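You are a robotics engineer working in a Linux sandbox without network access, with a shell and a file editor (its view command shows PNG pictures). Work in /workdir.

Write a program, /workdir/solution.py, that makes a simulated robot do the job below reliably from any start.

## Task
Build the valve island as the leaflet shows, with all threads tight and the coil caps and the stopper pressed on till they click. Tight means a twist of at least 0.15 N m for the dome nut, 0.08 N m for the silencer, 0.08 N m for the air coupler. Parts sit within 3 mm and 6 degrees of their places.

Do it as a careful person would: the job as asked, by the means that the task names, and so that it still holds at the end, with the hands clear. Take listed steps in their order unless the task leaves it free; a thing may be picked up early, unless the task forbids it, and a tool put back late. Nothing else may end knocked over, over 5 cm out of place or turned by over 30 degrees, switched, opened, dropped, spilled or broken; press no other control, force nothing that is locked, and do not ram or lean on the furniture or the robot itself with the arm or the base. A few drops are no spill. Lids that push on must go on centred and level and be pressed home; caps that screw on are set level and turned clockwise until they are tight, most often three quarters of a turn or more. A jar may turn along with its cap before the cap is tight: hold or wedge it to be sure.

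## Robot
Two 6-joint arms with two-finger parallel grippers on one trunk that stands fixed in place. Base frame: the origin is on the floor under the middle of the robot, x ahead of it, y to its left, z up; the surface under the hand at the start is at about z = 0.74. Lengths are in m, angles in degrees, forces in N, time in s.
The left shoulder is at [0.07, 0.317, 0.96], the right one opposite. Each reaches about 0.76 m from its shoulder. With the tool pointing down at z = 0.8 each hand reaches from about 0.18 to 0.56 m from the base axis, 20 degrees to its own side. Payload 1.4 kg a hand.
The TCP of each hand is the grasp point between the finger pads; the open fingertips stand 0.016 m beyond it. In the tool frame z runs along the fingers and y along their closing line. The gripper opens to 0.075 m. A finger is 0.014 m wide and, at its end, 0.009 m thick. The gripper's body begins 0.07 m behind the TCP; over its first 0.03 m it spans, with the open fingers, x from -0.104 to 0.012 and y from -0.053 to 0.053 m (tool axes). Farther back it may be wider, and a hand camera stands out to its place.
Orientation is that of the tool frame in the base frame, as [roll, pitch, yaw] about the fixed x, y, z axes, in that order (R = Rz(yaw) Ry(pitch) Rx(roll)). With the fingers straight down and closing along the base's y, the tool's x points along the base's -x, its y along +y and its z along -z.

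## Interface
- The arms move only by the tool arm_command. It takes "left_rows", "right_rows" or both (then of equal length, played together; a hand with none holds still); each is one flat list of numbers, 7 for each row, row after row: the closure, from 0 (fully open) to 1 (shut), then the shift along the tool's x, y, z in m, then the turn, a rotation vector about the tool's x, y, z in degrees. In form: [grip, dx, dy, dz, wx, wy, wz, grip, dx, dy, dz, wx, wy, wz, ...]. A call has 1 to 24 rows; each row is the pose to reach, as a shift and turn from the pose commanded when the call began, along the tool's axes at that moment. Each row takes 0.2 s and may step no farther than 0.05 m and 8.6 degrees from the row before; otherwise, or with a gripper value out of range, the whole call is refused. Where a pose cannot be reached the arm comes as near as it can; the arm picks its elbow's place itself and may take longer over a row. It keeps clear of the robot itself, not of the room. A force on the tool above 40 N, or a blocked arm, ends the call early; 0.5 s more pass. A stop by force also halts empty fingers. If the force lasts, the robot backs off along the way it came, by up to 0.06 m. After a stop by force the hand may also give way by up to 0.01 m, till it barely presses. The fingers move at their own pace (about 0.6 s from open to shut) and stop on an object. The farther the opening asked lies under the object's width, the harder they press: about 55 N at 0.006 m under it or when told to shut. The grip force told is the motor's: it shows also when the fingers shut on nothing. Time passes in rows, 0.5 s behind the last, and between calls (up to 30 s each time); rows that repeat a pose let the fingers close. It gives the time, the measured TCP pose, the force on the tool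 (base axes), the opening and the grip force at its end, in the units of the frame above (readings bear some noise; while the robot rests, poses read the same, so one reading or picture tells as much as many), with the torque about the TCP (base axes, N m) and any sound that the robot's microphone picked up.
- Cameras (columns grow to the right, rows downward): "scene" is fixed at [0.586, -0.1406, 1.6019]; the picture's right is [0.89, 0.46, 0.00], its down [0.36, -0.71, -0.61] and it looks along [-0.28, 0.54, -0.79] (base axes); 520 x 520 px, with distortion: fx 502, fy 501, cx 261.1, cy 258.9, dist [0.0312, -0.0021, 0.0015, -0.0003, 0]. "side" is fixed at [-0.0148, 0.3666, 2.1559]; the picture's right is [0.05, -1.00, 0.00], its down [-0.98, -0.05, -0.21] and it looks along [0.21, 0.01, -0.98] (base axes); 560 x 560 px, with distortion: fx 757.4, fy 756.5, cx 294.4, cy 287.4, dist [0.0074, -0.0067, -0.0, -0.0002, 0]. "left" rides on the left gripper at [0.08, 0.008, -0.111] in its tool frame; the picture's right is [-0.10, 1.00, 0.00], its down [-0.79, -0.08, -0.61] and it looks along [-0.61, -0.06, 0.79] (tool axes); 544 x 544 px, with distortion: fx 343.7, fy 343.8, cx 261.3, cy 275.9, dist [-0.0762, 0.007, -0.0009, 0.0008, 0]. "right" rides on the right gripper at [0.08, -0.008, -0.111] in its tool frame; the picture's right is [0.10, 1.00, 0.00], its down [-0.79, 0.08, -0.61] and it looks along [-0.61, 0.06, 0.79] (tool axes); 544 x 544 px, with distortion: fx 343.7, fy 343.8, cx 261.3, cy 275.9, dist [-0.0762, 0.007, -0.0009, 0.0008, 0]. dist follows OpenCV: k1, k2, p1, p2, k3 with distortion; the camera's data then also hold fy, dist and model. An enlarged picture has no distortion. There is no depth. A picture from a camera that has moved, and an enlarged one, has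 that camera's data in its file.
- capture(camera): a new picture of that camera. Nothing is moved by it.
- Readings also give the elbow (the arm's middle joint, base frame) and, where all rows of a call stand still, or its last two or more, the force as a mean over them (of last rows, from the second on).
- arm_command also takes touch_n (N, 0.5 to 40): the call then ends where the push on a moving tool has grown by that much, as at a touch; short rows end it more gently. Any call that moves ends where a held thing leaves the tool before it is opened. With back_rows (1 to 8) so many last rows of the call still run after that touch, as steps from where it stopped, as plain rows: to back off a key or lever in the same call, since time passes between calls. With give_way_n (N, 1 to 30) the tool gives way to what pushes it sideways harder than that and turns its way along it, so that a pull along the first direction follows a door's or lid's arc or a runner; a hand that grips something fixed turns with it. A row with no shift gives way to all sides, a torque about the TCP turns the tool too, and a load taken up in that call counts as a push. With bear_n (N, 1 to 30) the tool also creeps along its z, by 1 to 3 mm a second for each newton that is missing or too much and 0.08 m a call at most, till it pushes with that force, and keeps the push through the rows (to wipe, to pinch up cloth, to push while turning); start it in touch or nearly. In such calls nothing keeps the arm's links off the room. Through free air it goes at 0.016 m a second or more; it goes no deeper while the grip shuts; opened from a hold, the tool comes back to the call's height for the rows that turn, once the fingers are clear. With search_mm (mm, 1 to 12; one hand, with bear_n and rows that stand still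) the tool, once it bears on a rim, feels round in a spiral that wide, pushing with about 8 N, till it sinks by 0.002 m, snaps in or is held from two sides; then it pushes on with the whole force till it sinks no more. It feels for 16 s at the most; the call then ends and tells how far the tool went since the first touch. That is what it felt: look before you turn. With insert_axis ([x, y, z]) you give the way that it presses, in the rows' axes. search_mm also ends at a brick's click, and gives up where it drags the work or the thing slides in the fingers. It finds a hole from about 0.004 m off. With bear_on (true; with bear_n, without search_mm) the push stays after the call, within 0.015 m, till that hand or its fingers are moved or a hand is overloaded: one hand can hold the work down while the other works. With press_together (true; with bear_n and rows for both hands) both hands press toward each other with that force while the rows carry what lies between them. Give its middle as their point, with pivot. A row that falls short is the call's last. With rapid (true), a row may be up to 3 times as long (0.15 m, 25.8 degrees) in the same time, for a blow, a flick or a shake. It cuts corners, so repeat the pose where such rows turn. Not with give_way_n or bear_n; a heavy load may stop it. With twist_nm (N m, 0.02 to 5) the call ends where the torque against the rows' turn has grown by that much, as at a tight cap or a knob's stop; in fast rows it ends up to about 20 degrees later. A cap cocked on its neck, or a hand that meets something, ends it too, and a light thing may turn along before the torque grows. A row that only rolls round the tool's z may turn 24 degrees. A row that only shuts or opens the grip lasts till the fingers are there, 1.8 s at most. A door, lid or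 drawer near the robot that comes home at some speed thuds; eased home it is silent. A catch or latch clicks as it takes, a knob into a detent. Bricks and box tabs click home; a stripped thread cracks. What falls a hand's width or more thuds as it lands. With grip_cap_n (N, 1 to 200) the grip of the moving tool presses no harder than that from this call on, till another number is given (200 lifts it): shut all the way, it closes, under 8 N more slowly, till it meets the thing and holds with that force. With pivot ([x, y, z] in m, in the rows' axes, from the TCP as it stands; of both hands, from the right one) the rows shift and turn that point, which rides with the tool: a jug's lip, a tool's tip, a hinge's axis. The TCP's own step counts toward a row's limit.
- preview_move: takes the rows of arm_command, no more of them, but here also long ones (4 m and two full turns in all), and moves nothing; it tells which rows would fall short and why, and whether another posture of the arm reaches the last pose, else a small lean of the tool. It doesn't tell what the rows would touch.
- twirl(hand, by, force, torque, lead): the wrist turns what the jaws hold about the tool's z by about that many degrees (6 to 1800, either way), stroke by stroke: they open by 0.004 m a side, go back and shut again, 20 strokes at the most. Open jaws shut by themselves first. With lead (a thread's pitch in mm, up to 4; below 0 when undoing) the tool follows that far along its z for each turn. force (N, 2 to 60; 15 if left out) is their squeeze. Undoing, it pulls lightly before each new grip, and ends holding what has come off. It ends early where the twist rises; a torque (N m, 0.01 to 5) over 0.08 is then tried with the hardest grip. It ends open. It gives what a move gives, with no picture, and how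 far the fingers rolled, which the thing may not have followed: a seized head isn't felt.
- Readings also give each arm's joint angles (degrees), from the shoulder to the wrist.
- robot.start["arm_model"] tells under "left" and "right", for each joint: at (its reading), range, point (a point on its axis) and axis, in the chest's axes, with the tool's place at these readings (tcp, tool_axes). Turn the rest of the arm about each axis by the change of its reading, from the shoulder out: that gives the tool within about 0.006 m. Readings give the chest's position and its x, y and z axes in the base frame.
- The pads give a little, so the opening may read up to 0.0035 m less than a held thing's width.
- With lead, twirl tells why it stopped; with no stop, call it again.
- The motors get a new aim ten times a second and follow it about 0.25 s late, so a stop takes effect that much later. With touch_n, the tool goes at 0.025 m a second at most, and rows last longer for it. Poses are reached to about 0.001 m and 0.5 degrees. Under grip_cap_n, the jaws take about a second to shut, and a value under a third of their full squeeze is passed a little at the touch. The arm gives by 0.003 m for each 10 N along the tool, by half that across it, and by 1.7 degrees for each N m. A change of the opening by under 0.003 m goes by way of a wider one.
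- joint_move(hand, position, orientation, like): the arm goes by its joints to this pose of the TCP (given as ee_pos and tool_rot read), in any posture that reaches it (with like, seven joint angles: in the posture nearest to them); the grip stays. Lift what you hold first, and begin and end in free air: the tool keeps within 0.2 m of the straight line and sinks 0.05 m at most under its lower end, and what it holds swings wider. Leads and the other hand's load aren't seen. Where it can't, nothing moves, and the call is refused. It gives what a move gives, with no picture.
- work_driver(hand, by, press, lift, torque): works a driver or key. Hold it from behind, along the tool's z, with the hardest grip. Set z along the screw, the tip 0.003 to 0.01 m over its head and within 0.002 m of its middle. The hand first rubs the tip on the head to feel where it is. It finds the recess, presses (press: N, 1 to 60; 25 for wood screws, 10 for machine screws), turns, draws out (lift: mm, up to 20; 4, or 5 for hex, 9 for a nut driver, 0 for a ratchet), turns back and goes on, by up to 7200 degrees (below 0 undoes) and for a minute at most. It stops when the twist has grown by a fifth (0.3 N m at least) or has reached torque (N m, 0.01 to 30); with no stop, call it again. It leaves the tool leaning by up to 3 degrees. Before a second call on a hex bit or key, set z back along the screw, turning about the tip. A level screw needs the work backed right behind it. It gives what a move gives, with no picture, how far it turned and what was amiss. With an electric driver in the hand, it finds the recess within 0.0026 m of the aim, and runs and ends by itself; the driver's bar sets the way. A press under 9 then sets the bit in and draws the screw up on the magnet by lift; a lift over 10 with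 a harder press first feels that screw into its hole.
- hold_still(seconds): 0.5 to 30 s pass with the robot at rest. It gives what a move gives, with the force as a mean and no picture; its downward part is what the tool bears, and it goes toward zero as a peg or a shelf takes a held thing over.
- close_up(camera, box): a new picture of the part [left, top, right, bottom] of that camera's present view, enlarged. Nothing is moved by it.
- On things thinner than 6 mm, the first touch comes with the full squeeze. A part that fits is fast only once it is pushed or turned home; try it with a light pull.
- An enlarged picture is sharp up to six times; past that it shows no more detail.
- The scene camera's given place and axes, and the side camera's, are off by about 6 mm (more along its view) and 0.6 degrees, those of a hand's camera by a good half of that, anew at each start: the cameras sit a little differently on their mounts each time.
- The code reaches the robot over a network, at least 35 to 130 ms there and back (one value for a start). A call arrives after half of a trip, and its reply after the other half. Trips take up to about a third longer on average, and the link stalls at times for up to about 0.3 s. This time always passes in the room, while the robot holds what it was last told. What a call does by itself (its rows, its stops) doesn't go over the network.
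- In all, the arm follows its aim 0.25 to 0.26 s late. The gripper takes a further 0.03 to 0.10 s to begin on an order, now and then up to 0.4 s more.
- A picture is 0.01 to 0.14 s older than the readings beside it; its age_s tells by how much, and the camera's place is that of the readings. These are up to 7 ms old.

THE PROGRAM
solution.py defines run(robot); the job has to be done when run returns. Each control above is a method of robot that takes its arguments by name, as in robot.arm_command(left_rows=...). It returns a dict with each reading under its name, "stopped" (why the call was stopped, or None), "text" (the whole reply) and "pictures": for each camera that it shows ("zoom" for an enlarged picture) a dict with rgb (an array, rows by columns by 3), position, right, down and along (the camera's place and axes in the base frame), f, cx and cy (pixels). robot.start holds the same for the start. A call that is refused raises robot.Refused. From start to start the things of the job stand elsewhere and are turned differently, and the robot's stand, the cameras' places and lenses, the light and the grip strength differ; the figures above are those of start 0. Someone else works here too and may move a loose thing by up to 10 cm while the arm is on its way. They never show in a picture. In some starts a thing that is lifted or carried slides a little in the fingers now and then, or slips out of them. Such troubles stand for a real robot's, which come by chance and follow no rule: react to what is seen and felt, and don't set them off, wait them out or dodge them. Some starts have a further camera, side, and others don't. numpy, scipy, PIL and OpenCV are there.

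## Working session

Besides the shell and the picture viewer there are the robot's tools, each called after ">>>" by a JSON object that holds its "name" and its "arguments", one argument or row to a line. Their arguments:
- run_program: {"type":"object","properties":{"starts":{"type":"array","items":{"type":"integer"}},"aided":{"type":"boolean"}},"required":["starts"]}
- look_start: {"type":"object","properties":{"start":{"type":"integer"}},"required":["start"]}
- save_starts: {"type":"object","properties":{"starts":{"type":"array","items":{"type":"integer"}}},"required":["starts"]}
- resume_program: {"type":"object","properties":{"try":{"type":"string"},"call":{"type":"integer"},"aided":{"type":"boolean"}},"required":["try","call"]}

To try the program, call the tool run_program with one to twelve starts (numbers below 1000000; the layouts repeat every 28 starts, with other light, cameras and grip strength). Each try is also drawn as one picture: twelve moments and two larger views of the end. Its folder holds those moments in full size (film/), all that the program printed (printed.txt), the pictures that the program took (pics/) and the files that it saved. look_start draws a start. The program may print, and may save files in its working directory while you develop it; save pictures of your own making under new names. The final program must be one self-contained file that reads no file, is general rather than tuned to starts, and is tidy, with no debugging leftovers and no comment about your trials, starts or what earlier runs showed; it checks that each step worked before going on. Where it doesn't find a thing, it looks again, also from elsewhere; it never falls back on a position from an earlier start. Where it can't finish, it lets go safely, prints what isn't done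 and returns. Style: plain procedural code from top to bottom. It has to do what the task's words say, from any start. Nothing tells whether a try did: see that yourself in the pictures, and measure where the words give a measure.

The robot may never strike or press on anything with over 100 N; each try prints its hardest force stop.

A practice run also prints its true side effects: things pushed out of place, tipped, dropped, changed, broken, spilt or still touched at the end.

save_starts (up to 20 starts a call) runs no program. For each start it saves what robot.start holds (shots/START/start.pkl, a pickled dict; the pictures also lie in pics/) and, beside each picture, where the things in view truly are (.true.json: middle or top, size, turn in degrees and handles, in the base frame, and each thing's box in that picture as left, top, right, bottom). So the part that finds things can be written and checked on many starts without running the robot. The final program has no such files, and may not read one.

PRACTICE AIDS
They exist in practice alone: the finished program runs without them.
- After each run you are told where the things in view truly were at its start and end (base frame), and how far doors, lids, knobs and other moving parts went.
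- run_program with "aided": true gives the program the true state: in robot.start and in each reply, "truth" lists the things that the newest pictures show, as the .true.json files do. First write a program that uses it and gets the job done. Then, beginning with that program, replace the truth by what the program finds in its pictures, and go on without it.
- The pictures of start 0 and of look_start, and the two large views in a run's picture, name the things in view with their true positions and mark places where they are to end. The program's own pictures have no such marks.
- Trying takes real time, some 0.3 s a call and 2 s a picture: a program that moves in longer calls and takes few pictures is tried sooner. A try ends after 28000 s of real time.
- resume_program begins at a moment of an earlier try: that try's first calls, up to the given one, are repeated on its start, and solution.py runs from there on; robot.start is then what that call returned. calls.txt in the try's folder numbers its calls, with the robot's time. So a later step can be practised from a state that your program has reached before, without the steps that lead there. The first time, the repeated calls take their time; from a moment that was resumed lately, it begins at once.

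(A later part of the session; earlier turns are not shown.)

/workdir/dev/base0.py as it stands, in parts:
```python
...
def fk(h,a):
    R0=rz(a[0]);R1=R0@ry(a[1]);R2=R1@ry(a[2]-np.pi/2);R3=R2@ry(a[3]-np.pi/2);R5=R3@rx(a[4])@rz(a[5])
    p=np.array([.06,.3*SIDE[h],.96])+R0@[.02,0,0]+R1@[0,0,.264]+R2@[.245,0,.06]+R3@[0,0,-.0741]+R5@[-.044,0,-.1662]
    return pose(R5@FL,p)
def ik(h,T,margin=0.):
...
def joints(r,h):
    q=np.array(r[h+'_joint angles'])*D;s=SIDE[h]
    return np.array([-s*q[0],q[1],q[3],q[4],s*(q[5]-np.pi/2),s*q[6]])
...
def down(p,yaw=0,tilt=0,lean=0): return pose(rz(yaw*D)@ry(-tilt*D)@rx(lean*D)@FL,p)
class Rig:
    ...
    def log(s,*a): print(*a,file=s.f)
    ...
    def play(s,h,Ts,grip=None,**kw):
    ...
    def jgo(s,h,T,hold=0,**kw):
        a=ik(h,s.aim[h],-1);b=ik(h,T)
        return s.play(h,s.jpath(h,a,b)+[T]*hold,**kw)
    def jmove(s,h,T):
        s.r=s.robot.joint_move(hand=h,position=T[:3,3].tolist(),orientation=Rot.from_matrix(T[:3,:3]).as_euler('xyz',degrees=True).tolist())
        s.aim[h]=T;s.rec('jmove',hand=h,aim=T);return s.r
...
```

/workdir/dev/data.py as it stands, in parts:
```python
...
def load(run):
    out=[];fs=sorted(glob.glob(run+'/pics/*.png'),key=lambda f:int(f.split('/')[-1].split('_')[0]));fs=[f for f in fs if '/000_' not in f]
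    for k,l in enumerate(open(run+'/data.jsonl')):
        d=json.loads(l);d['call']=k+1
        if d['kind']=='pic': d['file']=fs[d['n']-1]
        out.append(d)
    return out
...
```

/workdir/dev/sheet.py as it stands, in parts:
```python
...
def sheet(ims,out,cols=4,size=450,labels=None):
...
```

```bash
cd /workdir/dev; cat cal1.py cal2.py cal4.py dims.py data.py sheet.py exp2.py; cat ../shots/16/pics/*scene*.true.json | head -c 1500; ls ../shots/16 ../shots/16/pics ../runs/006_start16 ../start0/*
```

```text
import sys,pickle,time;sys.path.insert(0,'/workdir/dev')
from eng0 import *;from data import *;from base0 import *;from sheet import sheet
def gripmask(L,h):
    A=np.array([pic(d)['rgb'].max(2) for d in L if d['kind']=='pic' and d['cam']==h and d['box'] is None])
    return cv2.dilate(cv2.morphologyEx((np.percentile(A,80,axis=0)<135).astype(np.uint8),cv2.MORPH_OPEN,np.ones((3,3))),np.ones((9,9)))
def coarse(v,T,S):
    gray=cv2.cvtColor(v.rgb,cv2.COLOR_RGB2GRAY).astype(np.float32);best=(-1,)
    gs=cv2.GaussianBlur(gray,(0,0),1.5);gx=cv2.Sobel(gs,-1,1,0)/8;gy=cv2.Sobel(gs,-1,0,1)/8;m=np.hypot(gx,gy)+4;gx=gx/m*(1-v.mask);gy=gy/m*(1-v.mask)
    g=np.arange(-.12,.121,.006)
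    for rot in np.arange(-6,7,2)*D:
        T1=pose(rz(rot))@T;e=edges(v,T1,S[:1],[(T1,S[1:])],6)
        if e is None:continue
        C=apply(T1,e.P);hole=e.lb[:,2]>=50
        for a in g:
            Rs=np.array([rx(a)@ry(b) for b in g]);px=project(v,np.einsum('kij,nj->kni',Rs,C))
            ins=(px>0).all(2)&(px<543).all(2)
            s=(sample(gx,px)*e.n[:,0]+sample(gy,px)*e.n[:,1])*ins;s=np.where(hole,-s,abs(s)*.7).sum(1)/len(C);k=s.argmax()
            if s[k]>best[0]:best=(s[k],pose(Rs[k])@T1)
    return best[1]
if __name__=='__main__':
  for run in sys.argv[1:]:
    L=load(run);m=json.load(open(run+'/truth.json'))[0];M=pose(rz(m['yaw']*D),[*m['centre'][:2],.74]);S=manifold();out=[];ims=[];masks={}
    for d in L:
        if d['kind']!='pic' or d['cam'] not in SIDE or d['box']:continue
        h=d['cam']
        if h not in masks:masks[h]=gripmask(L,h)
        v=view_of(pic(d));v.mask=masks[h];T=inv(v.T)@M;t0=time.time()
        try:T=coarse(v,T,S)
        except IndexError: continue
        for reach,sig in((12,[5,5,4,4,3,3,2,2,2]),(5,[2,2,1.5,1,1,1]),(3,[1,.7,.7,.7,.7,.7])):
            e=profiles(edges(v,T,S[:1],[(T,S[1:])],3),reach);keep=e.P[:,2]>.025
            e.wt=e.wt*keep
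            x,H,q,rms=fit([e],lambda x:[shift(x)@T],np.zeros(6),np.diag([1/.02**2]*3+[1/.1**2]*3),sig);T=shift(x)@T
        e=edges(v,T,S,[],3);ims.append(draw(v,e));out.append(dict(d=d,T=T,H=H,q=q,rms=rms,M=M,n=keep.sum()))
    print(run,np.round([o['q'] for o in out],2),np.round(np.median([o['rms'] for o in out]),2))
    pickle.dump((out,masks),open(run+'/fit.pkl','wb'));sheet(ims[:6],'/workdir/pics/s.png',3,544)
import sys,pickle;sys.path.insert(0,'/workdir/dev')
from eng0 import *;from data import *;from base0 import *
from scipy.optimize import least_squares
np.set_printoptions(precision=2,suppress=True,linewidth=170)
def lg(T):return np.r_[T[:3,3],Rot.from_matrix(T[:3,:3]).as_rotvec()]
def torque(h,a):
    R0=np.eye(3);R1=ry(a[1]);R2=R1@ry(a[2]-np.pi/2);R3=R2@ry(a[3]-np.pi/2);R4=R3@rx(a[4]);R5=R4@rz(a[5])
    p1=np.zeros(3);p2=R1@[0,0,.264];p3=p2+R2@[.245,0,.06];p4=p3+R3@[0,0,-.0741];tip=p4+R5@[0,0,-.07]
    ms=[(p2*.5,1.2,1),(p2*.45+p3*.55,1.,2),(p3+R3@[.02,0,-.06],.75,3),(tip,.8,5)]
    ax=[(np.array([0,1,0]),p1,1),(np.array([0,1,0]),p2,2),(np.array([0,1,0]),p3,3),(R3[:,0],p4,4),(R4[:,2],p4,5)]
    return np.r_[0,[sum(np.cross(c-p,[0,0,-9.81*m])@u for c,m,l in ms if l>=k) for u,p,k in ax]]
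def getdata(run,h):
    out,_=pickle.load(open(run+'/fit.pkl','rb'));L=load(run);O=[]
    for o in out:
        d=o['d']
        if d['cam']!=h or o['q']<.6 or o['n']<150:continue
        mv=[x for x in L[:d['call']] if x['kind']!='pic' and x['hand']==h]
        aim=ik(h,np.array(mv[-1]['aim']),-1);prev=ik(h,np.array(mv[-2]['aim']),-1)
        a=joints(d,h);v=view_of(pic(d))
        O.append(NS(a=a,aim=aim,prev=prev,T=o['T'],H=o['H'],M=o['M'],cam=v.T,tau=torque(h,a),d=d))
    return O
if __name__=='__main__':
  for run,h in(('runs/005_start16','left'),('runs/005_start3','right'),('runs/005_start19','left'),('runs/005_start19','right')):
    O=getdata(run,h);print('==',run,h,len(O))
    X=np.array([lg(inv(read_pose(o.d,h))@o.cam) for o in O]);print('cam in read tool',X.mean(0)*1e3,X.std(0)*1e3)
    X=np.array([lg(inv(fk(h,o.a))@read_pose(o.d,h)) for o in O]);print('read vs fk',X.mean(0)*1e3,X.std(0)*1e3)
    X=np.array([lg(inv(fk(h,o.a))@o.cam) for o in O]);Tc=shift(X.mean(0))
    E=np.array([lg(inv(o.cam)@o.M@inv(o.T)) for o in O]);print('raw err',E.mean(0)*[1e3,1e3,1e3,57,57,57],E.std(0)*[1e3,1e3,1e3,57,57,57])
    lag=np.array([o.a-o.aim for o in O])/D;sg=np.sign(np.array([o.aim-o.prev for o in O]));tau=np.array([o.tau for o in O])
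    print('lag mean',lag.mean(0),'by dir',(lag*sg).mean(0),'rest',(lag-lag.mean(0)-sg*(lag*sg).mean(0)).std(0))
    for name in('off','off+flex','off+flex+lash','off+flex+lash+dir','all'):
        def res(x):
            r=[]
            for o,s in zip(O,sg):
                dq=x[:6].copy()
                if 'flex' in name or name=='all':dq+=x[15:21]*o.tau
                if 'lash' in name or name=='all':dq+=x[21:27]*np.tanh(o.tau/.1)
                if 'dir' in name or name=='all':dq+=x[27:33]*s
                if name=='all':dq+=x[33:39]*(o.a-[0,.3,2,.8,0,0])
                C=fk(h,o.a+dq)@Tc@shift(x[6:12]);Mm=o.M@shift([x[12],x[13],0,0,0,x[14]])
                r.append(lg(inv(Mm@inv(o.T)@inv(Tc))@C@inv(Tc)))
            return np.array(r)
        w=np.array([1/.001]*3+[1/.004]*3);pr=np.r_[[.04]*6,[.004]*3,[.008]*3,.0005,.0005,.006,[.02]*6,[.02]*6,[.02]*6,[.03]*6]
        s=least_squares(lambda x:np.r_[(res(x)*w).ravel(),x/pr],np.zeros(39),loss='soft_l1');x=s.x
        print(name,'rms',1.48*np.median(abs(res(x)),0)*[1e3,1e3,1e3,57,57,57])
    print(' off',x[:6]/D,'cam',x[6:9]*1e3,x[9:12]/D,'\n flex',x[15:21]/D,'lash',x[21:27]/D,'\n dir',x[27:33]/D,'gain',x[33:39]*100)
import sys,pickle;sys.path.insert(0,'/workdir/dev')
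from cal2 import *
def calib(run,h):
    O=getdata(run,h);X=np.array([lg(inv(fk(h,o.a))@o.cam) for o in O]);Tc=shift(X.mean(0));sg=np.sign(np.array([o.aim-o.prev for o in O]))
    def res(x):
        r=[]
        for o,s in zip(O,sg):
            C=fk(h,o.a+x[:6]+x[12:18]*o.tau-.0015*s)@Tc@shift(x[6:12]);r.append(lg(inv(o.M@inv(o.T)@inv(Tc))@C@inv(Tc)))
        return np.array(r)
    w=np.array([1/.001]*3+[1/.004]*3);pr=np.r_[[.04]*6,[.004]*3,[.008]*3,[.01]*6]
    x=least_squares(lambda x:np.r_[(res(x)*w).ravel(),x/pr],np.zeros(18),loss='soft_l1').x
    return x,Tc
if __name__=='__main__':
    x,Tc=calib('runs/005_start16','left');pickle.dump((x,Tc),open('dev/cal16.pkl','wb'));print(x*1e3,Tc)
    print(calib('runs/005_start3','right')[1].round(4).tolist(),Tc.round(4).tolist())
import sys,pickle;sys.path.insert(0,'/workdir/dev')
from eng0 import *;from data import *;from sheet import sheet
FIX[0]=16
from base0 import fk,joints
from cal2 import torque
CX,CT=pickle.load(open('dev/cal16.pkl','rb'))
def dome(r,z0,z1,stuff,n=3):
    t=np.linspace(0,1.25,n+1);return [cone(0,0,r*np.cos(a),r*np.cos(b),z0+(z1-z0)*np.sin(a)/np.sin(1.25),z0+(z1-z0)*np.sin(b)/np.sin(1.25),stuff) for a,b in zip(t,t[1:])]
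M=dict(
coupler=(dict(tr=4.8,z1=7,af=17,z2=16,nr=8,z3=19,sr=11,z4=42,hr=5),lambda g:[cone(0,0,g.tr,g.tr,0,g.z1,0),hexagon(g.af,g.z1,g.z2,0),cone(0,0,g.nr,g.nr,g.z2,g.z3,0),cone(0,0,g.sr,g.sr,g.z3,g.z4,0,[(0,0,g.hr,30)])],(.27,.41),range(0,60,10)),
silencer=(dict(tr=4.8,z1=8,af=17,z2=16,r0=7.5,r1=6.5,z3=36.5,r2=5,z4=38),lambda g:[cone(0,0,g.tr,g.tr,0,g.z1,0),hexagon(g.af,g.z1,g.z2,0),cone(0,0,g.r0,g.r1,g.z2,g.z3,0),cone(0,0,g.r1,g.r2,g.z3,g.z4,0)],(.278,.266),range(0,60,10)),
stopper=(dict(tr=4,z1=11,r=7.5,z2=27),lambda g:[cone(0,0,g.tr,g.tr,0,g.z1,0),cone(0,0,g.r,g.r,g.z1,g.z2,0)],(.579,.459),[0]),
nut=(dict(fr=7,z1=1.2,af=10,z2=9,r=4.4,z3=13),lambda g:[cone(0,0,g.fr,g.fr,0,g.z1,0),hexagon(g.af,g.z1,g.z2,0)]+dome(g.r,g.z2,g.z3,0),(.426,.347),range(0,60,10)),
coil=(dict(w=11,y0=-12,y1=12,h=26,aw=9,y2=24,a0=4,a1=22,hr=4.7),lambda g:[block(-g.w,g.w,g.y0,g.y1,0,g.h,0,[(0,0,g.hr,0)]),block(-g.aw,g.aw,g.y1,g.y2,g.a0,g.a1,0)],(.366,.154),[72]),
cap=(dict(r=9,h=12,r1=8,h1=13),lambda g:[cone(0,0,g.r,g.r,0,g.h,0),cone(0,0,g.r,g.r1,g.h,g.h1,0)],(.365,.076),[0]),
valve=(dict(w=11,l=24,h=31,bw=11,y1=50,bh=12,sy=37,sr=4.4,sh=48),lambda g:[block(-g.w,g.w,-g.l,g.l,0,g.h,0),block(-g.bw,g.bw,g.l,g.y1,0,g.bh,0),cone(0,g.sy,g.sr,g.sr,g.bh,g.sh,0)],(.474,.550),[110]),
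gasket=(dict(w=12,l=24,h=3,r=3,s=2,d=18),lambda g:[block(-g.w,g.w,-g.l,g.l,0,g.h,0,[(0,y,g.r,0) for y in(-g.d,g.d)]+[(0,y,g.s,0) for y in(-8,0,8)])],(.495,.473),[156]),
bar=(dict(l=89,w=8,h=8,d=80,r=4),lambda g:[block(-g.l,g.l,-g.w,g.w,0,g.h,0,[(x,0,g.r,0) for x in(-g.d,g.d)])],(.608,.226),[85]),
rest1=(dict(l=62,w=20,h=6,a=54,b=62,H=14),lambda g:[block(-g.l,g.l,-g.w,g.w,0,g.h,0),block(g.a,g.b,-g.w,g.w,g.h,g.H,0),block(-g.b,-g.a,-g.w,g.w,g.h,g.H,0)],(.477,.36),[88,90,92]),
rest2=(dict(l=60,w=25,h=6,a=52,b=60,H=10,m=4),lambda g:[block(-g.l,g.l,-g.w,g.w,0,g.h,0),block(g.a,g.b,-g.w,g.w,g.h,g.H,0),block(-g.b,-g.a,-g.w,g.w,g.h,g.H,0),block(-g.m,g.m,-g.w,g.w,g.h,g.H,0)],(.361,.597),[88,90,92]),
holder=(dict(l=92,w=20,h=16,d=24,e=72,r=5.5),lambda g:[block(-g.l,g.l,-g.w,g.w,0,g.h,0,[(x,0,g.r,5) for x in(-g.e,-g.d,g.d,g.e)])],(.555,.33),[88,90,92]),
manifold=(dict(th=26,pr=2.3,hr=5,pinr=2.4,pinh=10,postr=6,posth=32,studr=3,ly0=24,ly1=40,lh=3,lx=60,fr=8,fh=11,br=8,bh=14),lambda g:manifold(vars(g)),(.3555,.35),[-90.5]))
L=[d for d in load('runs/006_start16') if d['kind']=='pic' and d['box']];ims=[]
for name in sys.argv[1:]:
    g0,make,xy,yaws=M[name];keys=list(g0);V=[]
    for d in L:
        if d['name']==name or name=='manifold' and d['name'] in('post','fitting','pins','ledge'):
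            if d['call']==50:continue
            v=view_of(pic(d));a=joints(d,'left');v.T=fk('left',a+CX[:6]+CX[12:18]*torque('left',a))@CT@shift(CX[6:12]);v.call=d['call']
            k=min(1,900/v.f[0]*np.linalg.norm(v.T[:3,3]-d['at'])/.15)
            n=int(v.rgb.shape[0]*k);k=n/v.rgb.shape[0];v.rgb=cv2.resize(v.rgb,(n,n),interpolation=cv2.INTER_AREA);v.img=v.rgb.astype(np.float32);v.f=v.f*k;v.c=(v.c+.5)*k-.5;V.append(v)
    nk=len(keys);best=None
    for yaw in yaws:
        def model(x):return make(NS(**{k:g0[k]+x[i]*1e3 for i,k in enumerate(keys)}))
        def poses(x):
            P=pose(rz(yaw*D+x[nk+2]),[xy[0]+x[nk],xy[1]+x[nk+1],.74]);return [pose(np.eye(3),x[nk+3+3*i:nk+6+3*i])@inv(v.T)@P for i,v in enumerate(V)]
        x=np.zeros(nk+3+3*len(V));prior=np.diag(1/np.r_[[.003]*nk,.01,.01,.2,[.002,.002,.0007]*len(V)]**2)
        for i,v in enumerate(V):
            T=poses(x)[i];e=edges(v,T,model(x));gs=cv2.GaussianBlur(v.img,(0,0),2);gx=cv2.Sobel(gs,-1,1,0);gy=cv2.Sobel(gs,-1,0,1)
            R=.007*v.f[0]/T[2,3];o=np.stack(np.meshgrid(np.linspace(-R,R,41),np.linspace(-R,R,41)),-1).reshape(-1,1,2);px=e.px[None]+o
            m=np.linalg.norm(sample(gx,px)*e.n[:,:1]+sample(gy,px)*e.n[:,1:],axis=-1);k=(m/(m+30)).sum(1).argmax();x[nk+3+3*i:nk+5+3*i]=o[k,0]*T[2,3]/v.f[0]
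        for it,sg in enumerate([8,8,6,6,5,4,4,3,3,2,2,2,1.5,1.5,1,1,1]):
            S=model(x);Ts=poses(x);E=[profiles(edges(v,T,S),int(sg*2.5)+1,1.5) for v,T in zip(V,Ts)]
            for e in E: e.score[(e.lb[:,0]==0)&(e.la[:,1]>=2)&(e.lb[:,1]>=2)&(name=='nut')]=0
            def res(x):
                S=model(x);return np.concatenate([((project(e.v,apply(T,np.vstack([outline(s,e.eye,1)[0] for s in S])[e.idx]))-e.px)*e.n).sum(1) for e,T in zip(E,poses(x))])
            J=np.stack([res(x+1e-5*d)/1e-5 for d in np.eye(len(x))],1);r=[];W=[]
            for e in E:
                w=e.score*np.exp(-.5*(e.at/sg)**2);t=w.sum(1);r.append((w*e.at).sum(1)/(t+1e-9));W.append(t/(t+.15))
            r=np.concatenate(r);W=np.concatenate(W);pr=prior.copy()
            if it<2:pr[:nk,:nk]*=1e3
            x+=np.linalg.solve(J.T@(J*W[:,None])/sg**2+pr,J.T@(W*r)/sg**2-pr@x)
        if best is None or W.mean()>best[0]:best=(W.mean(),x.copy(),yaw,[draw(e.v,e,k=2) for e in E])
    q,x,yaw,I=best;print(name,round(q,2),{k:round(float(g0[k]+x[i]*1e3),2) for i,k in enumerate(keys)},np.round(np.r_[xy+x[nk:nk+2],yaw+x[nk+2]/D],4));ims+=I[1:3] if name!='manifold' else I[1::2]
sheet(ims,'pics/d_'+sys.argv[1]+'.png',6,310)
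import json,glob,cv2,numpy as np
def load(run):
    out=[];fs=sorted(glob.glob(run+'/pics/*.png'),key=lambda f:int(f.split('/')[-1].split('_')[0]));fs=[f for f in fs if '/000_' not in f]
    for k,l in enumerate(open(run+'/data.jsonl')):
        d=json.loads(l);d['call']=k+1
        if d['kind']=='pic': d['file']=fs[d['n']-1]
        out.append(d)
    return out
def pic(d):
    p={k:(np.array(v) if isinstance(v,list) else v) for k,v in d['pic'].items()};p['rgb']=cv2.imread(d['file'])[:,:,::-1].copy();return p
import sys,cv2,numpy as np,glob
def sheet(ims,out,cols=4,size=450,labels=None):
    T=[]
    for k,im in enumerate(ims):
        if isinstance(im,str): 
            lab=im.split('/')[-1][:-4];im=cv2.imread(im)
        else: lab=labels[k] if labels else str(k)
        s=size/max(im.shape[:2]);im=cv2.resize(im,None,fx=s,fy=s,interpolation=cv2.INTER_AREA)
        t=np.zeros((size,size,3),np.uint8);t[:im.shape[0],:im.shape[1]]=im[:size,:size]
        cv2.putText(t,lab,(4,16),0,.5,(0,0,255),1,cv2.LINE_AA);T.append(t)
    while len(T)%cols:T.append(T[0]*0)
    cv2.imwrite(out,np.vstack([np.hstack(T[i:i+cols]) for i in range(0,len(T),cols)]))
if __name__=='__main__':
    d=sys.argv[1];cols=int(sys.argv[2]);size=int(sys.argv[3])
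    fs=[glob.glob(f'{d}/pics/{int(n):03d}_*.png')[0] for n in sys.argv[4:]]
    sheet(fs,'/workdir/pics/s.png',cols,size)
from base0 import *
from eng0 import *
from cal2 import torque
import pickle
x,Tc=pickle.load(open('/workdir/dev/cal16.pkl','rb'))
def cam(a):return fk('left',a+x[:6]+x[12:18]*torque('left',a))@Tc@shift(x[6:12])
def run(robot):
    g=Rig(robot);h='left';rng=np.random.default_rng(0)
    v0=view_of(robot.start['pictures']['left'])
    g.jmove('right',fk('right',np.array([-70,0,100,70,0,0])*D))
    things=dict(coupler=(.27,.41,.76,.03),silencer=(.281,.267,.76,.03),stopper=(.575,.458,.752,.025),nut=(.426,.347,.746,.016),coil=(.36,.156,.753,.032),cap=(.365,.076,.747,.02),
      valve=(.462,.546,.76,.05),gasket=(.495,.473,.741,.033),bar=(.608,.226,.744,.1),rest1=(.477,.36,.746,.075),rest2=(.362,.6,.746,.075),holder=(.557,.33,.75,.11),driver=(.56,.06,.755,.14),
      post=(.343,.43,.79,.035),fitting=(.377,.468,.77,.022),pins=(.343,.35,.768,.03),hole=(.333,.232,.764,.016),ledge=(.387,.4,.765,.025))
    for name,(px,py,pz,rad) in things.items():
        p=np.array([px,py,pz]);used=[]
        C=[]
        for k in range(4000):
            T=down(p+[rng.uniform(-.25,.15),rng.uniform(-.2,.2),0],rng.uniform(-180,180),rng.uniform(-10,45),0);T[2,3]=rng.uniform(.835,.95)
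            a=ik(h,T,5*D)
            if a is None:continue
            c=T@Tc;q=apply(inv(c),p[None])[0];u=project(v0,q);r=rad*344/q[2]
            if q[2]<.1 or c[2,3]<.86 or (c[0,3]<.2 and c[2,3]<.98) or T[0,3]<.24 or u[1]-r<0 or u[1]+r>245 or u[0]-r<0 or u[0]+r>543:continue
            d=c[:3,3]-p;C.append((T,d/np.linalg.norm(d),np.linalg.norm(d)))
        for k in range(4):
            if not C:break
            def cost(c):
                s=c[2]*4+(abs(c[1][2]-1) if k==0 else c[1][2]*1.5)
                return s+sum(max(0,c[1]@u-.6)*3 for u in used)
            T,u,_=min(C,key=cost);used.append(u)
            up=g.aim[h].copy();a=ik(h,up,-1);b=ik(h,T);Ts=g.jpath(h,a,b)
            if min(X[2,3] for X in Ts)<.83 or min((X@Tc)[0,3] for X in Ts)<.18:
                g.jgo(h,down((.36,.3,.93),0,15))
            g.jgo(h,T,hold=2);c=cam(joints(g.r,h));q=apply(inv(c),p[None])[0];u=project(v0,q);r=rad*344/q[2]
            g.shot(h,name=name,C=c,at=p);g.shot(h,np.clip([u[0]-r,u[1]-r,u[0]+r,u[1]+r],0,543).tolist(),name=name,C=c,at=p)
    g.jgo(h,down((.36,.3,.95),0,15))
    vs=view_of(robot.start['pictures']['side'])
    for roll in(0,90,-90):
        T=down((.52,.3,1.12),0,90)@pose(rz(roll*D));g.jgo(h,T,hold=2)
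        for grip in((0,.5,1) if roll==0 else(0,)):
            g.play(h,[T]*4,grip=grip);a=joints(g.r,h);Tt=fk(h,a+x[:6]+x[12:18]*torque('left',a))
            for o,rad in(((-.01,0,-.07),.14),((-.02,0,-.03),.07)):
                q=apply(inv(vs.T)@Tt,np.array([o]))[0];u=project(vs,q);r=rad*vs.f[0]/q[2]
                g.shot('side',[u[0]-r,u[1]-r,u[0]+r,u[1]+r],name='gripper',Tt=Tt)
        g.play(h,[T]*4,grip=0)
    T=down((.4,.3,1.2),0,60);g.jgo(h,T,hold=2)
    for grip in(0,.2,.4,.6,.7,.8,.9,1):
        g.play(h,[T]*4,grip=grip);g.shot(h,name='fingers');g.shot(h,[150,180,390,420],name='fingers')
{"time_s": 0.0, "things": [{"name": "valve manifold", "centre": [0.355, 0.35, 0.776], "size": [0.27, 0.084, 0.072], "yaw": -90.0, "tilt": 0, "foot_top_z": [0.74, 0.812], "box": [214, 236, 350, 359]}, {"name": "valve gasket", "centre": [0.486, 0.623, 0.741], "size": [0.024, 0.048, 0.003], "yaw": 66.0, "tilt": 0, "foot_top_z": [0.74, 0.743], "box": [109, 335, 131, 364]}, {"name": "air valve", "centre": [0.372, 0.737, 0.764], "size": [0.022, 0.074, 0.048], "yaw": 96.0, "tilt": 0, "foot_top_z": [0.74, 0.788], "box": [80, 418, 129, 465]}, {"name": "solenoid coil", "centre": [0.432, 0.143, 0.753], "size": [0.022, 0.036, 0.026], "yaw": 166.0, "tilt": 0, "foot_top_z": [0.74, 0.766], "box": [316, 199, 336, 216]}, {"name": "valve gasket", "centre": [0.62, 0.537, 0.741], "size": [0.024, 0.048, 0.003], "yaw": 98.0, "tilt": 0, "foot_top_z": [0.74, 0.743], "box": [98, 263, 126, 285]}, {"name": "air valve", "centre": [0.265, 0.523, 0.764], "size": [0.022, 0.074, 0.048], "yaw": 28.0, "tilt": 0, "foot_top_z": [0.74, 0.788], "box": [241, 365, 267, 418]}, {"name": "solenoid coil", "centre": [0.36, 0.156, 0.753], "size": [0.022, 0.036, 0.026], "yaw": 72.0, "tilt": 0, "foot_top_z": [0.74, 0.766],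 "box": [340, 219, 359, 241]}, {"name": "valve gasket", "centre": [0.495, 0.473, 0.741], "size": [0.024, 0.048, 0.003], "yaw": 156.0, "tilt": 0, "foot_top_z": [0.74, 0.743], "box": [169, 282, 198, 302]}, {"name": "air valve", "centre": [0.462, 0.546, 0.764], "size": [0.022, 0.074, 0.048], "yaw": 110.0, "t../runs/006_start16:
calls.txt
data.jsonl
film
film.png
log.txt
pics
printed.txt
solution.py

../shots/16:
pics
start.pkl

../shots/16/pics:
000_left.json
000_left.png
000_left.true.json
000_right.json
000_right.png
000_right.true.json
000_scene.json
000_scene.png
000_scene.true.json
000_side.json
000_side.png
000_side.true.json

../start0/pics:
000_left.json
000_left.png
000_right.json
000_right.png
000_scene.json
000_scene.png
000_side.json
000_side.png
```

View /workdir/start0/pics/000_scene.png

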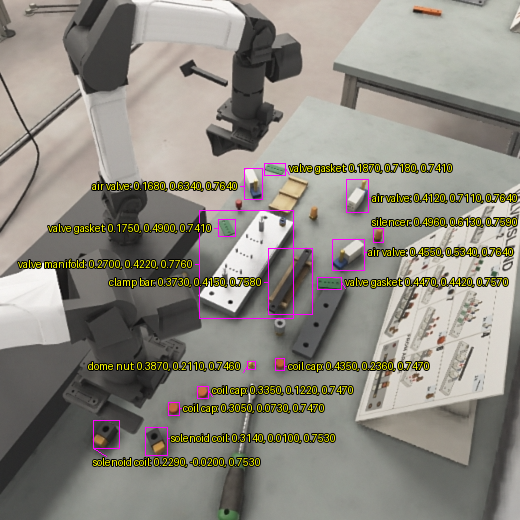

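```bash
cd /workdir; rm -f pics/s.png; cat > /tmp/a.py <<'E'
import sys;sys.path.insert(0,'/workdir/dev')
from data import *;from sheet import sheet
L=[d for d in load('runs/006_start16') if d['kind']=='pic']
names=['coupler','silencer','stopper','nut','coil','cap','valve','gasket','bar','post','fitting','pins','hole','ledge','holder','driver']
ims=[];lab=[]
for n in names:
    z=[d for d in L if d['name']==n and d['box']]
    ims.append(cv2.imread(z[min(2,len(z)-1)]['file']));lab.append(n)
z=[d for d in L if not d['box'] and d['cam']=='left']
for k in (5,20,40,len(z)-3): ims.append(cv2.imread(z[k]['file']));lab.append('full')
sheet(ims,'pics/s.png',5,380,lab)
E
python3 /tmp/a.py
```

```text
Traceback (most recent call last):
  File "/tmp/a.py", line 8, in <module>
    ims.append(cv2.imread(z[min(2,len(z)-1)]['file']));lab.append(n)
                          ~^^^^^^^^^^^^^^^^^
IndexError: list index out of range
```

View /workdir/pics/s.png

```text
The path /workdir/pics/s.png does not exist. Please provide a valid path.
```

```bash
cd /workdir; sed -i 's/^    ims.append(cv2.imread(z\[min/    if z: ims.append(cv2.imread(z[min/' /tmp/a.py; python3 /tmp/a.py
```

```text
(no output)
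```

View /workdir/pics/s.png

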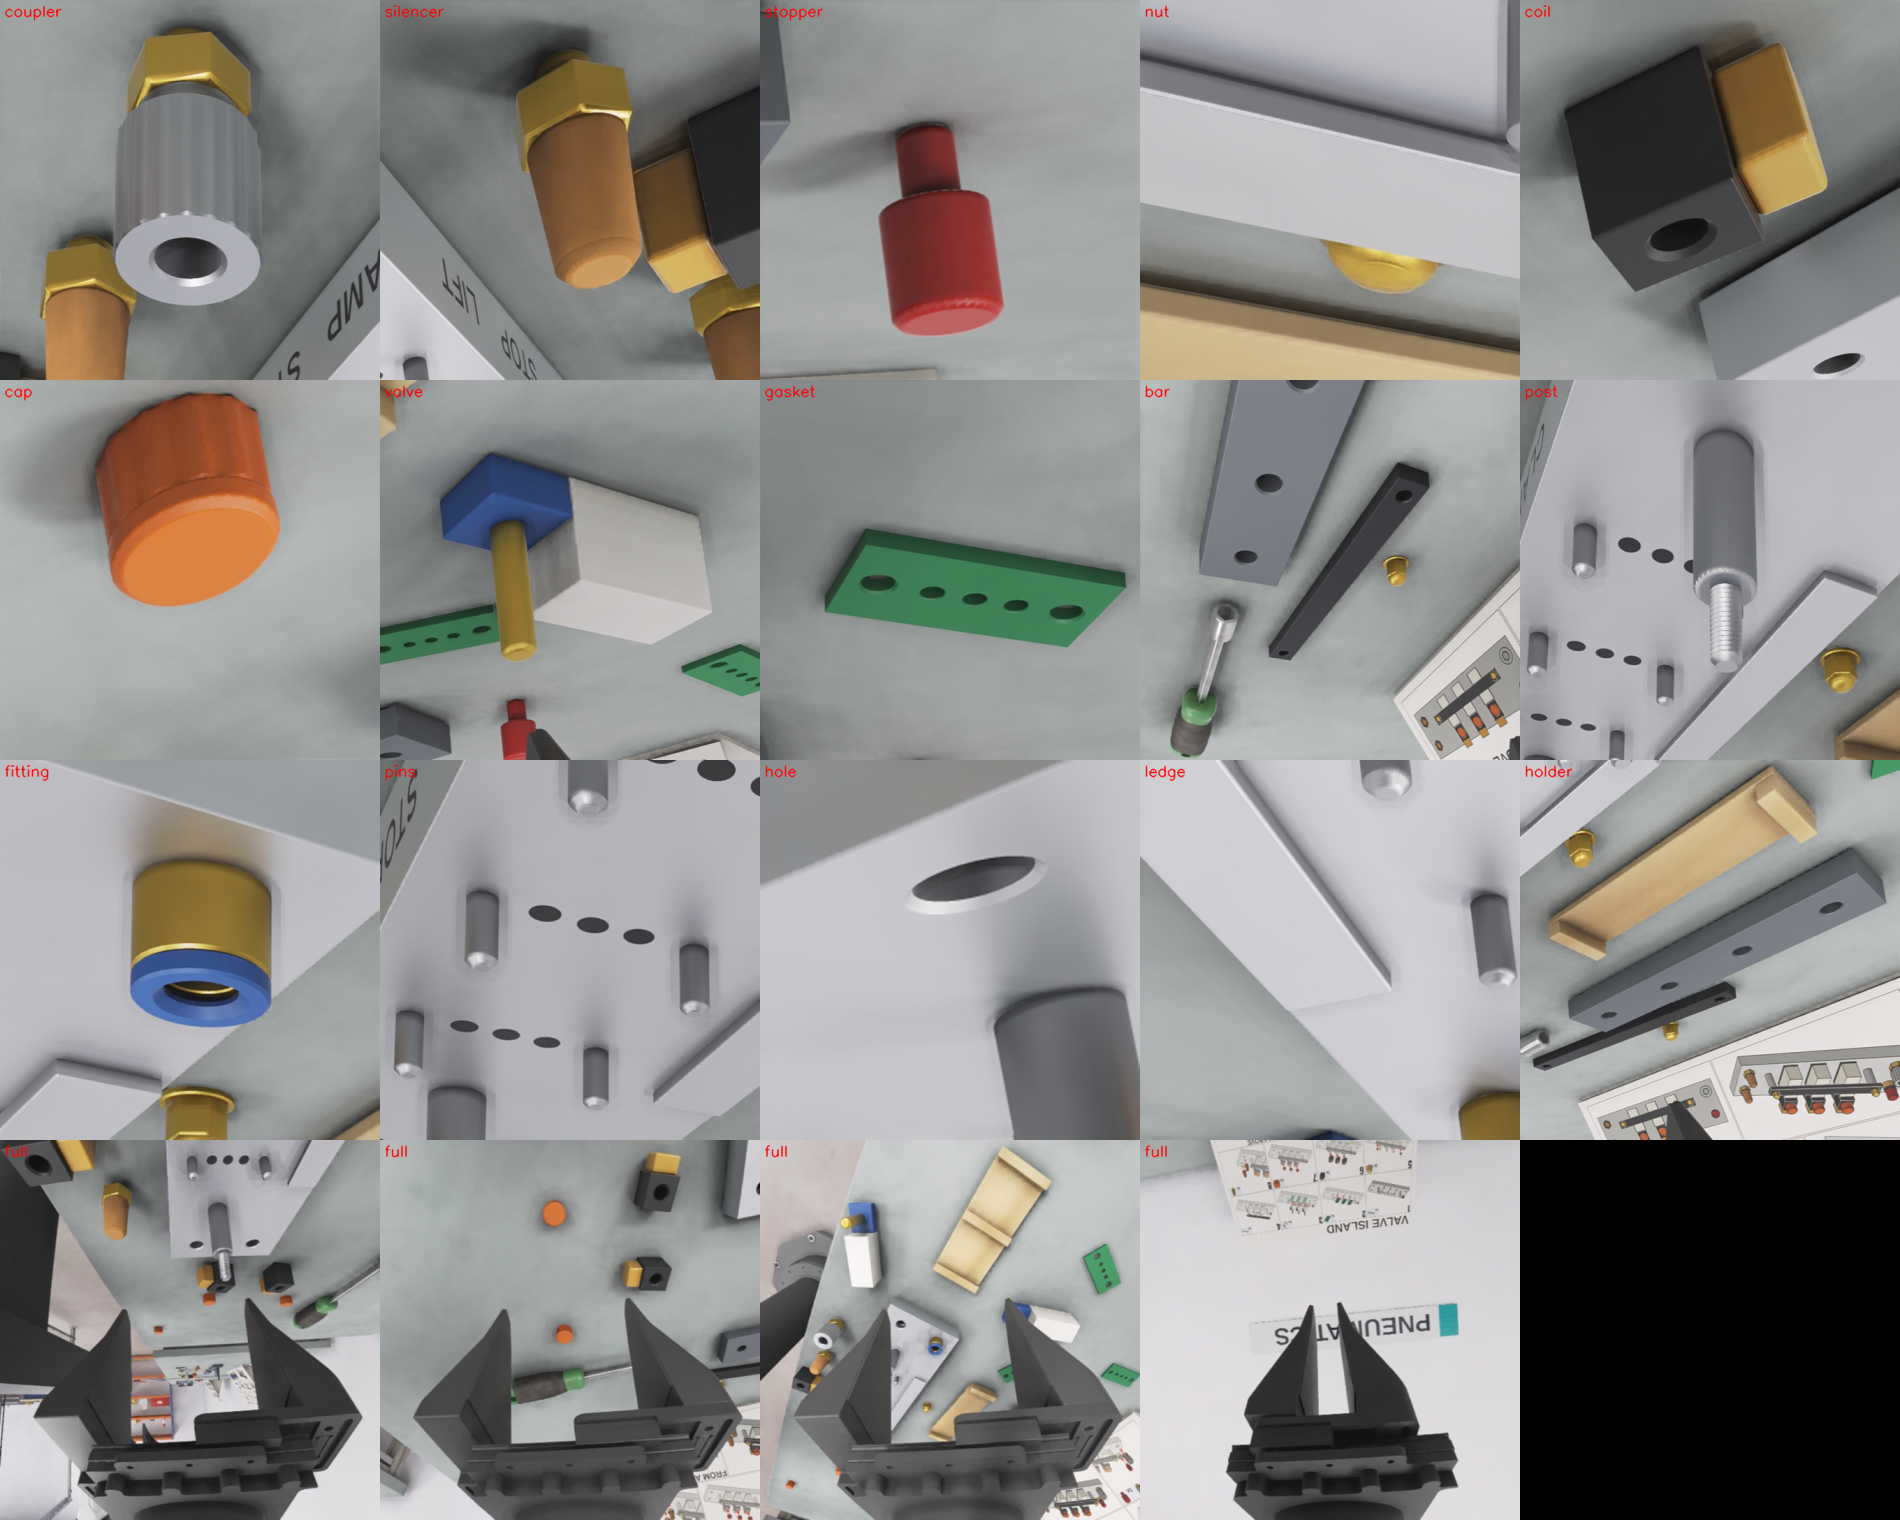

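```bash
cd /workdir; cat > dev/exp3.py <<'E'
from base0 import *
def run(robot):
    g=Rig(robot);h='right'
    for p,yaw,tilt in(((.36,-.22),0,0),((.5,-.3),0,15),((.33,-.33),70,0)):
        g.jgo(h,down((*p,.9),yaw,tilt));g.grip[h]=1
        g.jgo(h,down((*p,.80),yaw,tilt),hold=3);g.log('--',p)
        zs=[.79,.78,.77,.76,.75,.74,.73,.72,.71,.70,.69]
        for z in zs:
            g.play(h,[down((*p,z),yaw,tilt)]*3);r=g.r
            g.log(z,r['right_ee_pos'],r.get('right_mean force'),r['right_moment'],np.round((joints(r,h)-ik(h,g.aim[h],-1))/D,2))
            if abs(r['right_ft_force'][2])>25 or r['stopped']:break
        for dx,dy in((.005,0),(.01,0),(0,0),(-.01,0),(0,0),(0,.005),(0,.01),(0,0),(0,-.01),(0,0)):
            g.play(h,[down((p[0]+dx,p[1]+dy,z),yaw,tilt)]*3);r=g.r
            g.log(dx,dy,r['right_ee_pos'],r.get('right_mean force'),r['right_moment'],np.round((joints(r,h)-ik(h,g.aim[h],-1))/D,2))
        for z in np.arange(z+.01,.8,.01):
            g.play(h,[down((*p,z),yaw,tilt)]*3);r=g.r
            g.log(round(z,3),r['right_ee_pos'],r.get('right_mean force'),r['right_moment'],np.round((joints(r,h)-ik(h,g.aim[h],-1))/D,2))
    T=down((.36,-.22,.79));g.jgo(h,T,hold=2)
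    g.play(h,[down((.36,-.22,z)) for z in(.78,.77,.76,.75,.74,.73,.72)],touch_n=3);g.log(g.r['text'])
    g.play(h,[g.aim[h]]*10,bear_n=10);g.log(g.r['text'])
    g.play(h,[g.aim[h]]*3);g.log(g.r['text'])
    g.jmove(h,down((.36,-.22,.9)))
    a=ik(h,g.aim[h])
    for j in range(6):
        out=[]
        for d in (3,3.2,3.4,3.6,3.2,2.8,2.4,2,1.6,1.2,.8,.4,0):
            b=a.copy();b[j]+=d*D;g.play(h,[fk(h,b)]);out.append(round(float((joints(g.r,h)-a)[j]/D),2))
        g.log('joint',j,out)
E
cat > solution.py <<'E'
import sys;sys.path.insert(0,'/workdir/dev')
from exp3 import run
E
```

```text
(no output)
```

>>> {"name": "run_program", "arguments": {
  "starts": [16]
}}

```text
start 16: the program ran to its end; ended at 207 s after 171 calls; force stops 0; side effects: none; picture: runs/007_start16/film.png
truly, at the start (base frame, m): valve manifold middle [0.355, 0.35, 0.776], turned -90.0 degrees; valve gasket middle [0.486, 0.623, 0.741], turned 66.0 degrees; air valve middle [0.372, 0.737, 0.764], turned 96.0 degrees; solenoid coil middle [0.432, 0.143, 0.753], turned 166.0 degrees; valve gasket middle [0.62, 0.537, 0.741], turned 98.0 degrees; air valve middle [0.265, 0.523, 0.764], turned 28.0 degrees; solenoid coil middle [0.36, 0.156, 0.753], turned 72.0 degrees; valve gasket middle [0.495, 0.473, 0.741], turned 156.0 degrees; air valve middle [0.462, 0.546, 0.764], turned 110.0 degrees; solenoid coil middle [0.258, 0.307, 0.753], turned -86.0 degrees; clamp bar middle [0.608, 0.226, 0.744], turned 85.0 degrees; coil cap middle [0.282, -0.078, 0.747], turned -63.0 degrees; coil cap middle [0.365, 0.076, 0.747], turned 25.0 degrees; coil cap middle [0.487, 0.055, 0.747], turned 128.0 degrees; dome nut middle [0.638, 0.25, 0.746], turned 151.0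 degrees; dome nut middle [0.426, 0.347, 0.746], turned 58.0 degrees
truly, at the end (base frame, m): valve manifold middle [0.355, 0.35, 0.776], turned -90.0 degrees; valve gasket middle [0.486, 0.623, 0.741], turned 66.0 degrees; air valve middle [0.372, 0.737, 0.764], turned 96.0 degrees; solenoid coil middle [0.432, 0.143, 0.753], turned 166.0 degrees; valve gasket middle [0.62, 0.537, 0.741], turned 98.0 degrees; air valve middle [0.265, 0.523, 0.764], turned 28.0 degrees; solenoid coil middle [0.36, 0.156, 0.753], turned 72.0 degrees; valve gasket middle [0.495, 0.473, 0.741], turned 156.0 degrees; air valve middle [0.462, 0.546, 0.764], turned 110.0 degrees; solenoid coil middle [0.258, 0.307, 0.753], turned -86.0 degrees; clamp bar middle [0.608, 0.226, 0.744], turned 85.0 degrees; coil cap middle [0.282, -0.078, 0.747], turned -63.0 degrees; coil cap middle [0.365, 0.076, 0.747], turned 25.0 degrees; coil cap middle [0.487, 0.055, 0.747], turned 128.0 degrees; dome nut middle [0.638, 0.25, 0.746], turned 151.0 degrees; dome nut middle [0.426, 0.347, 0.746], turned 58.0 degrees
```

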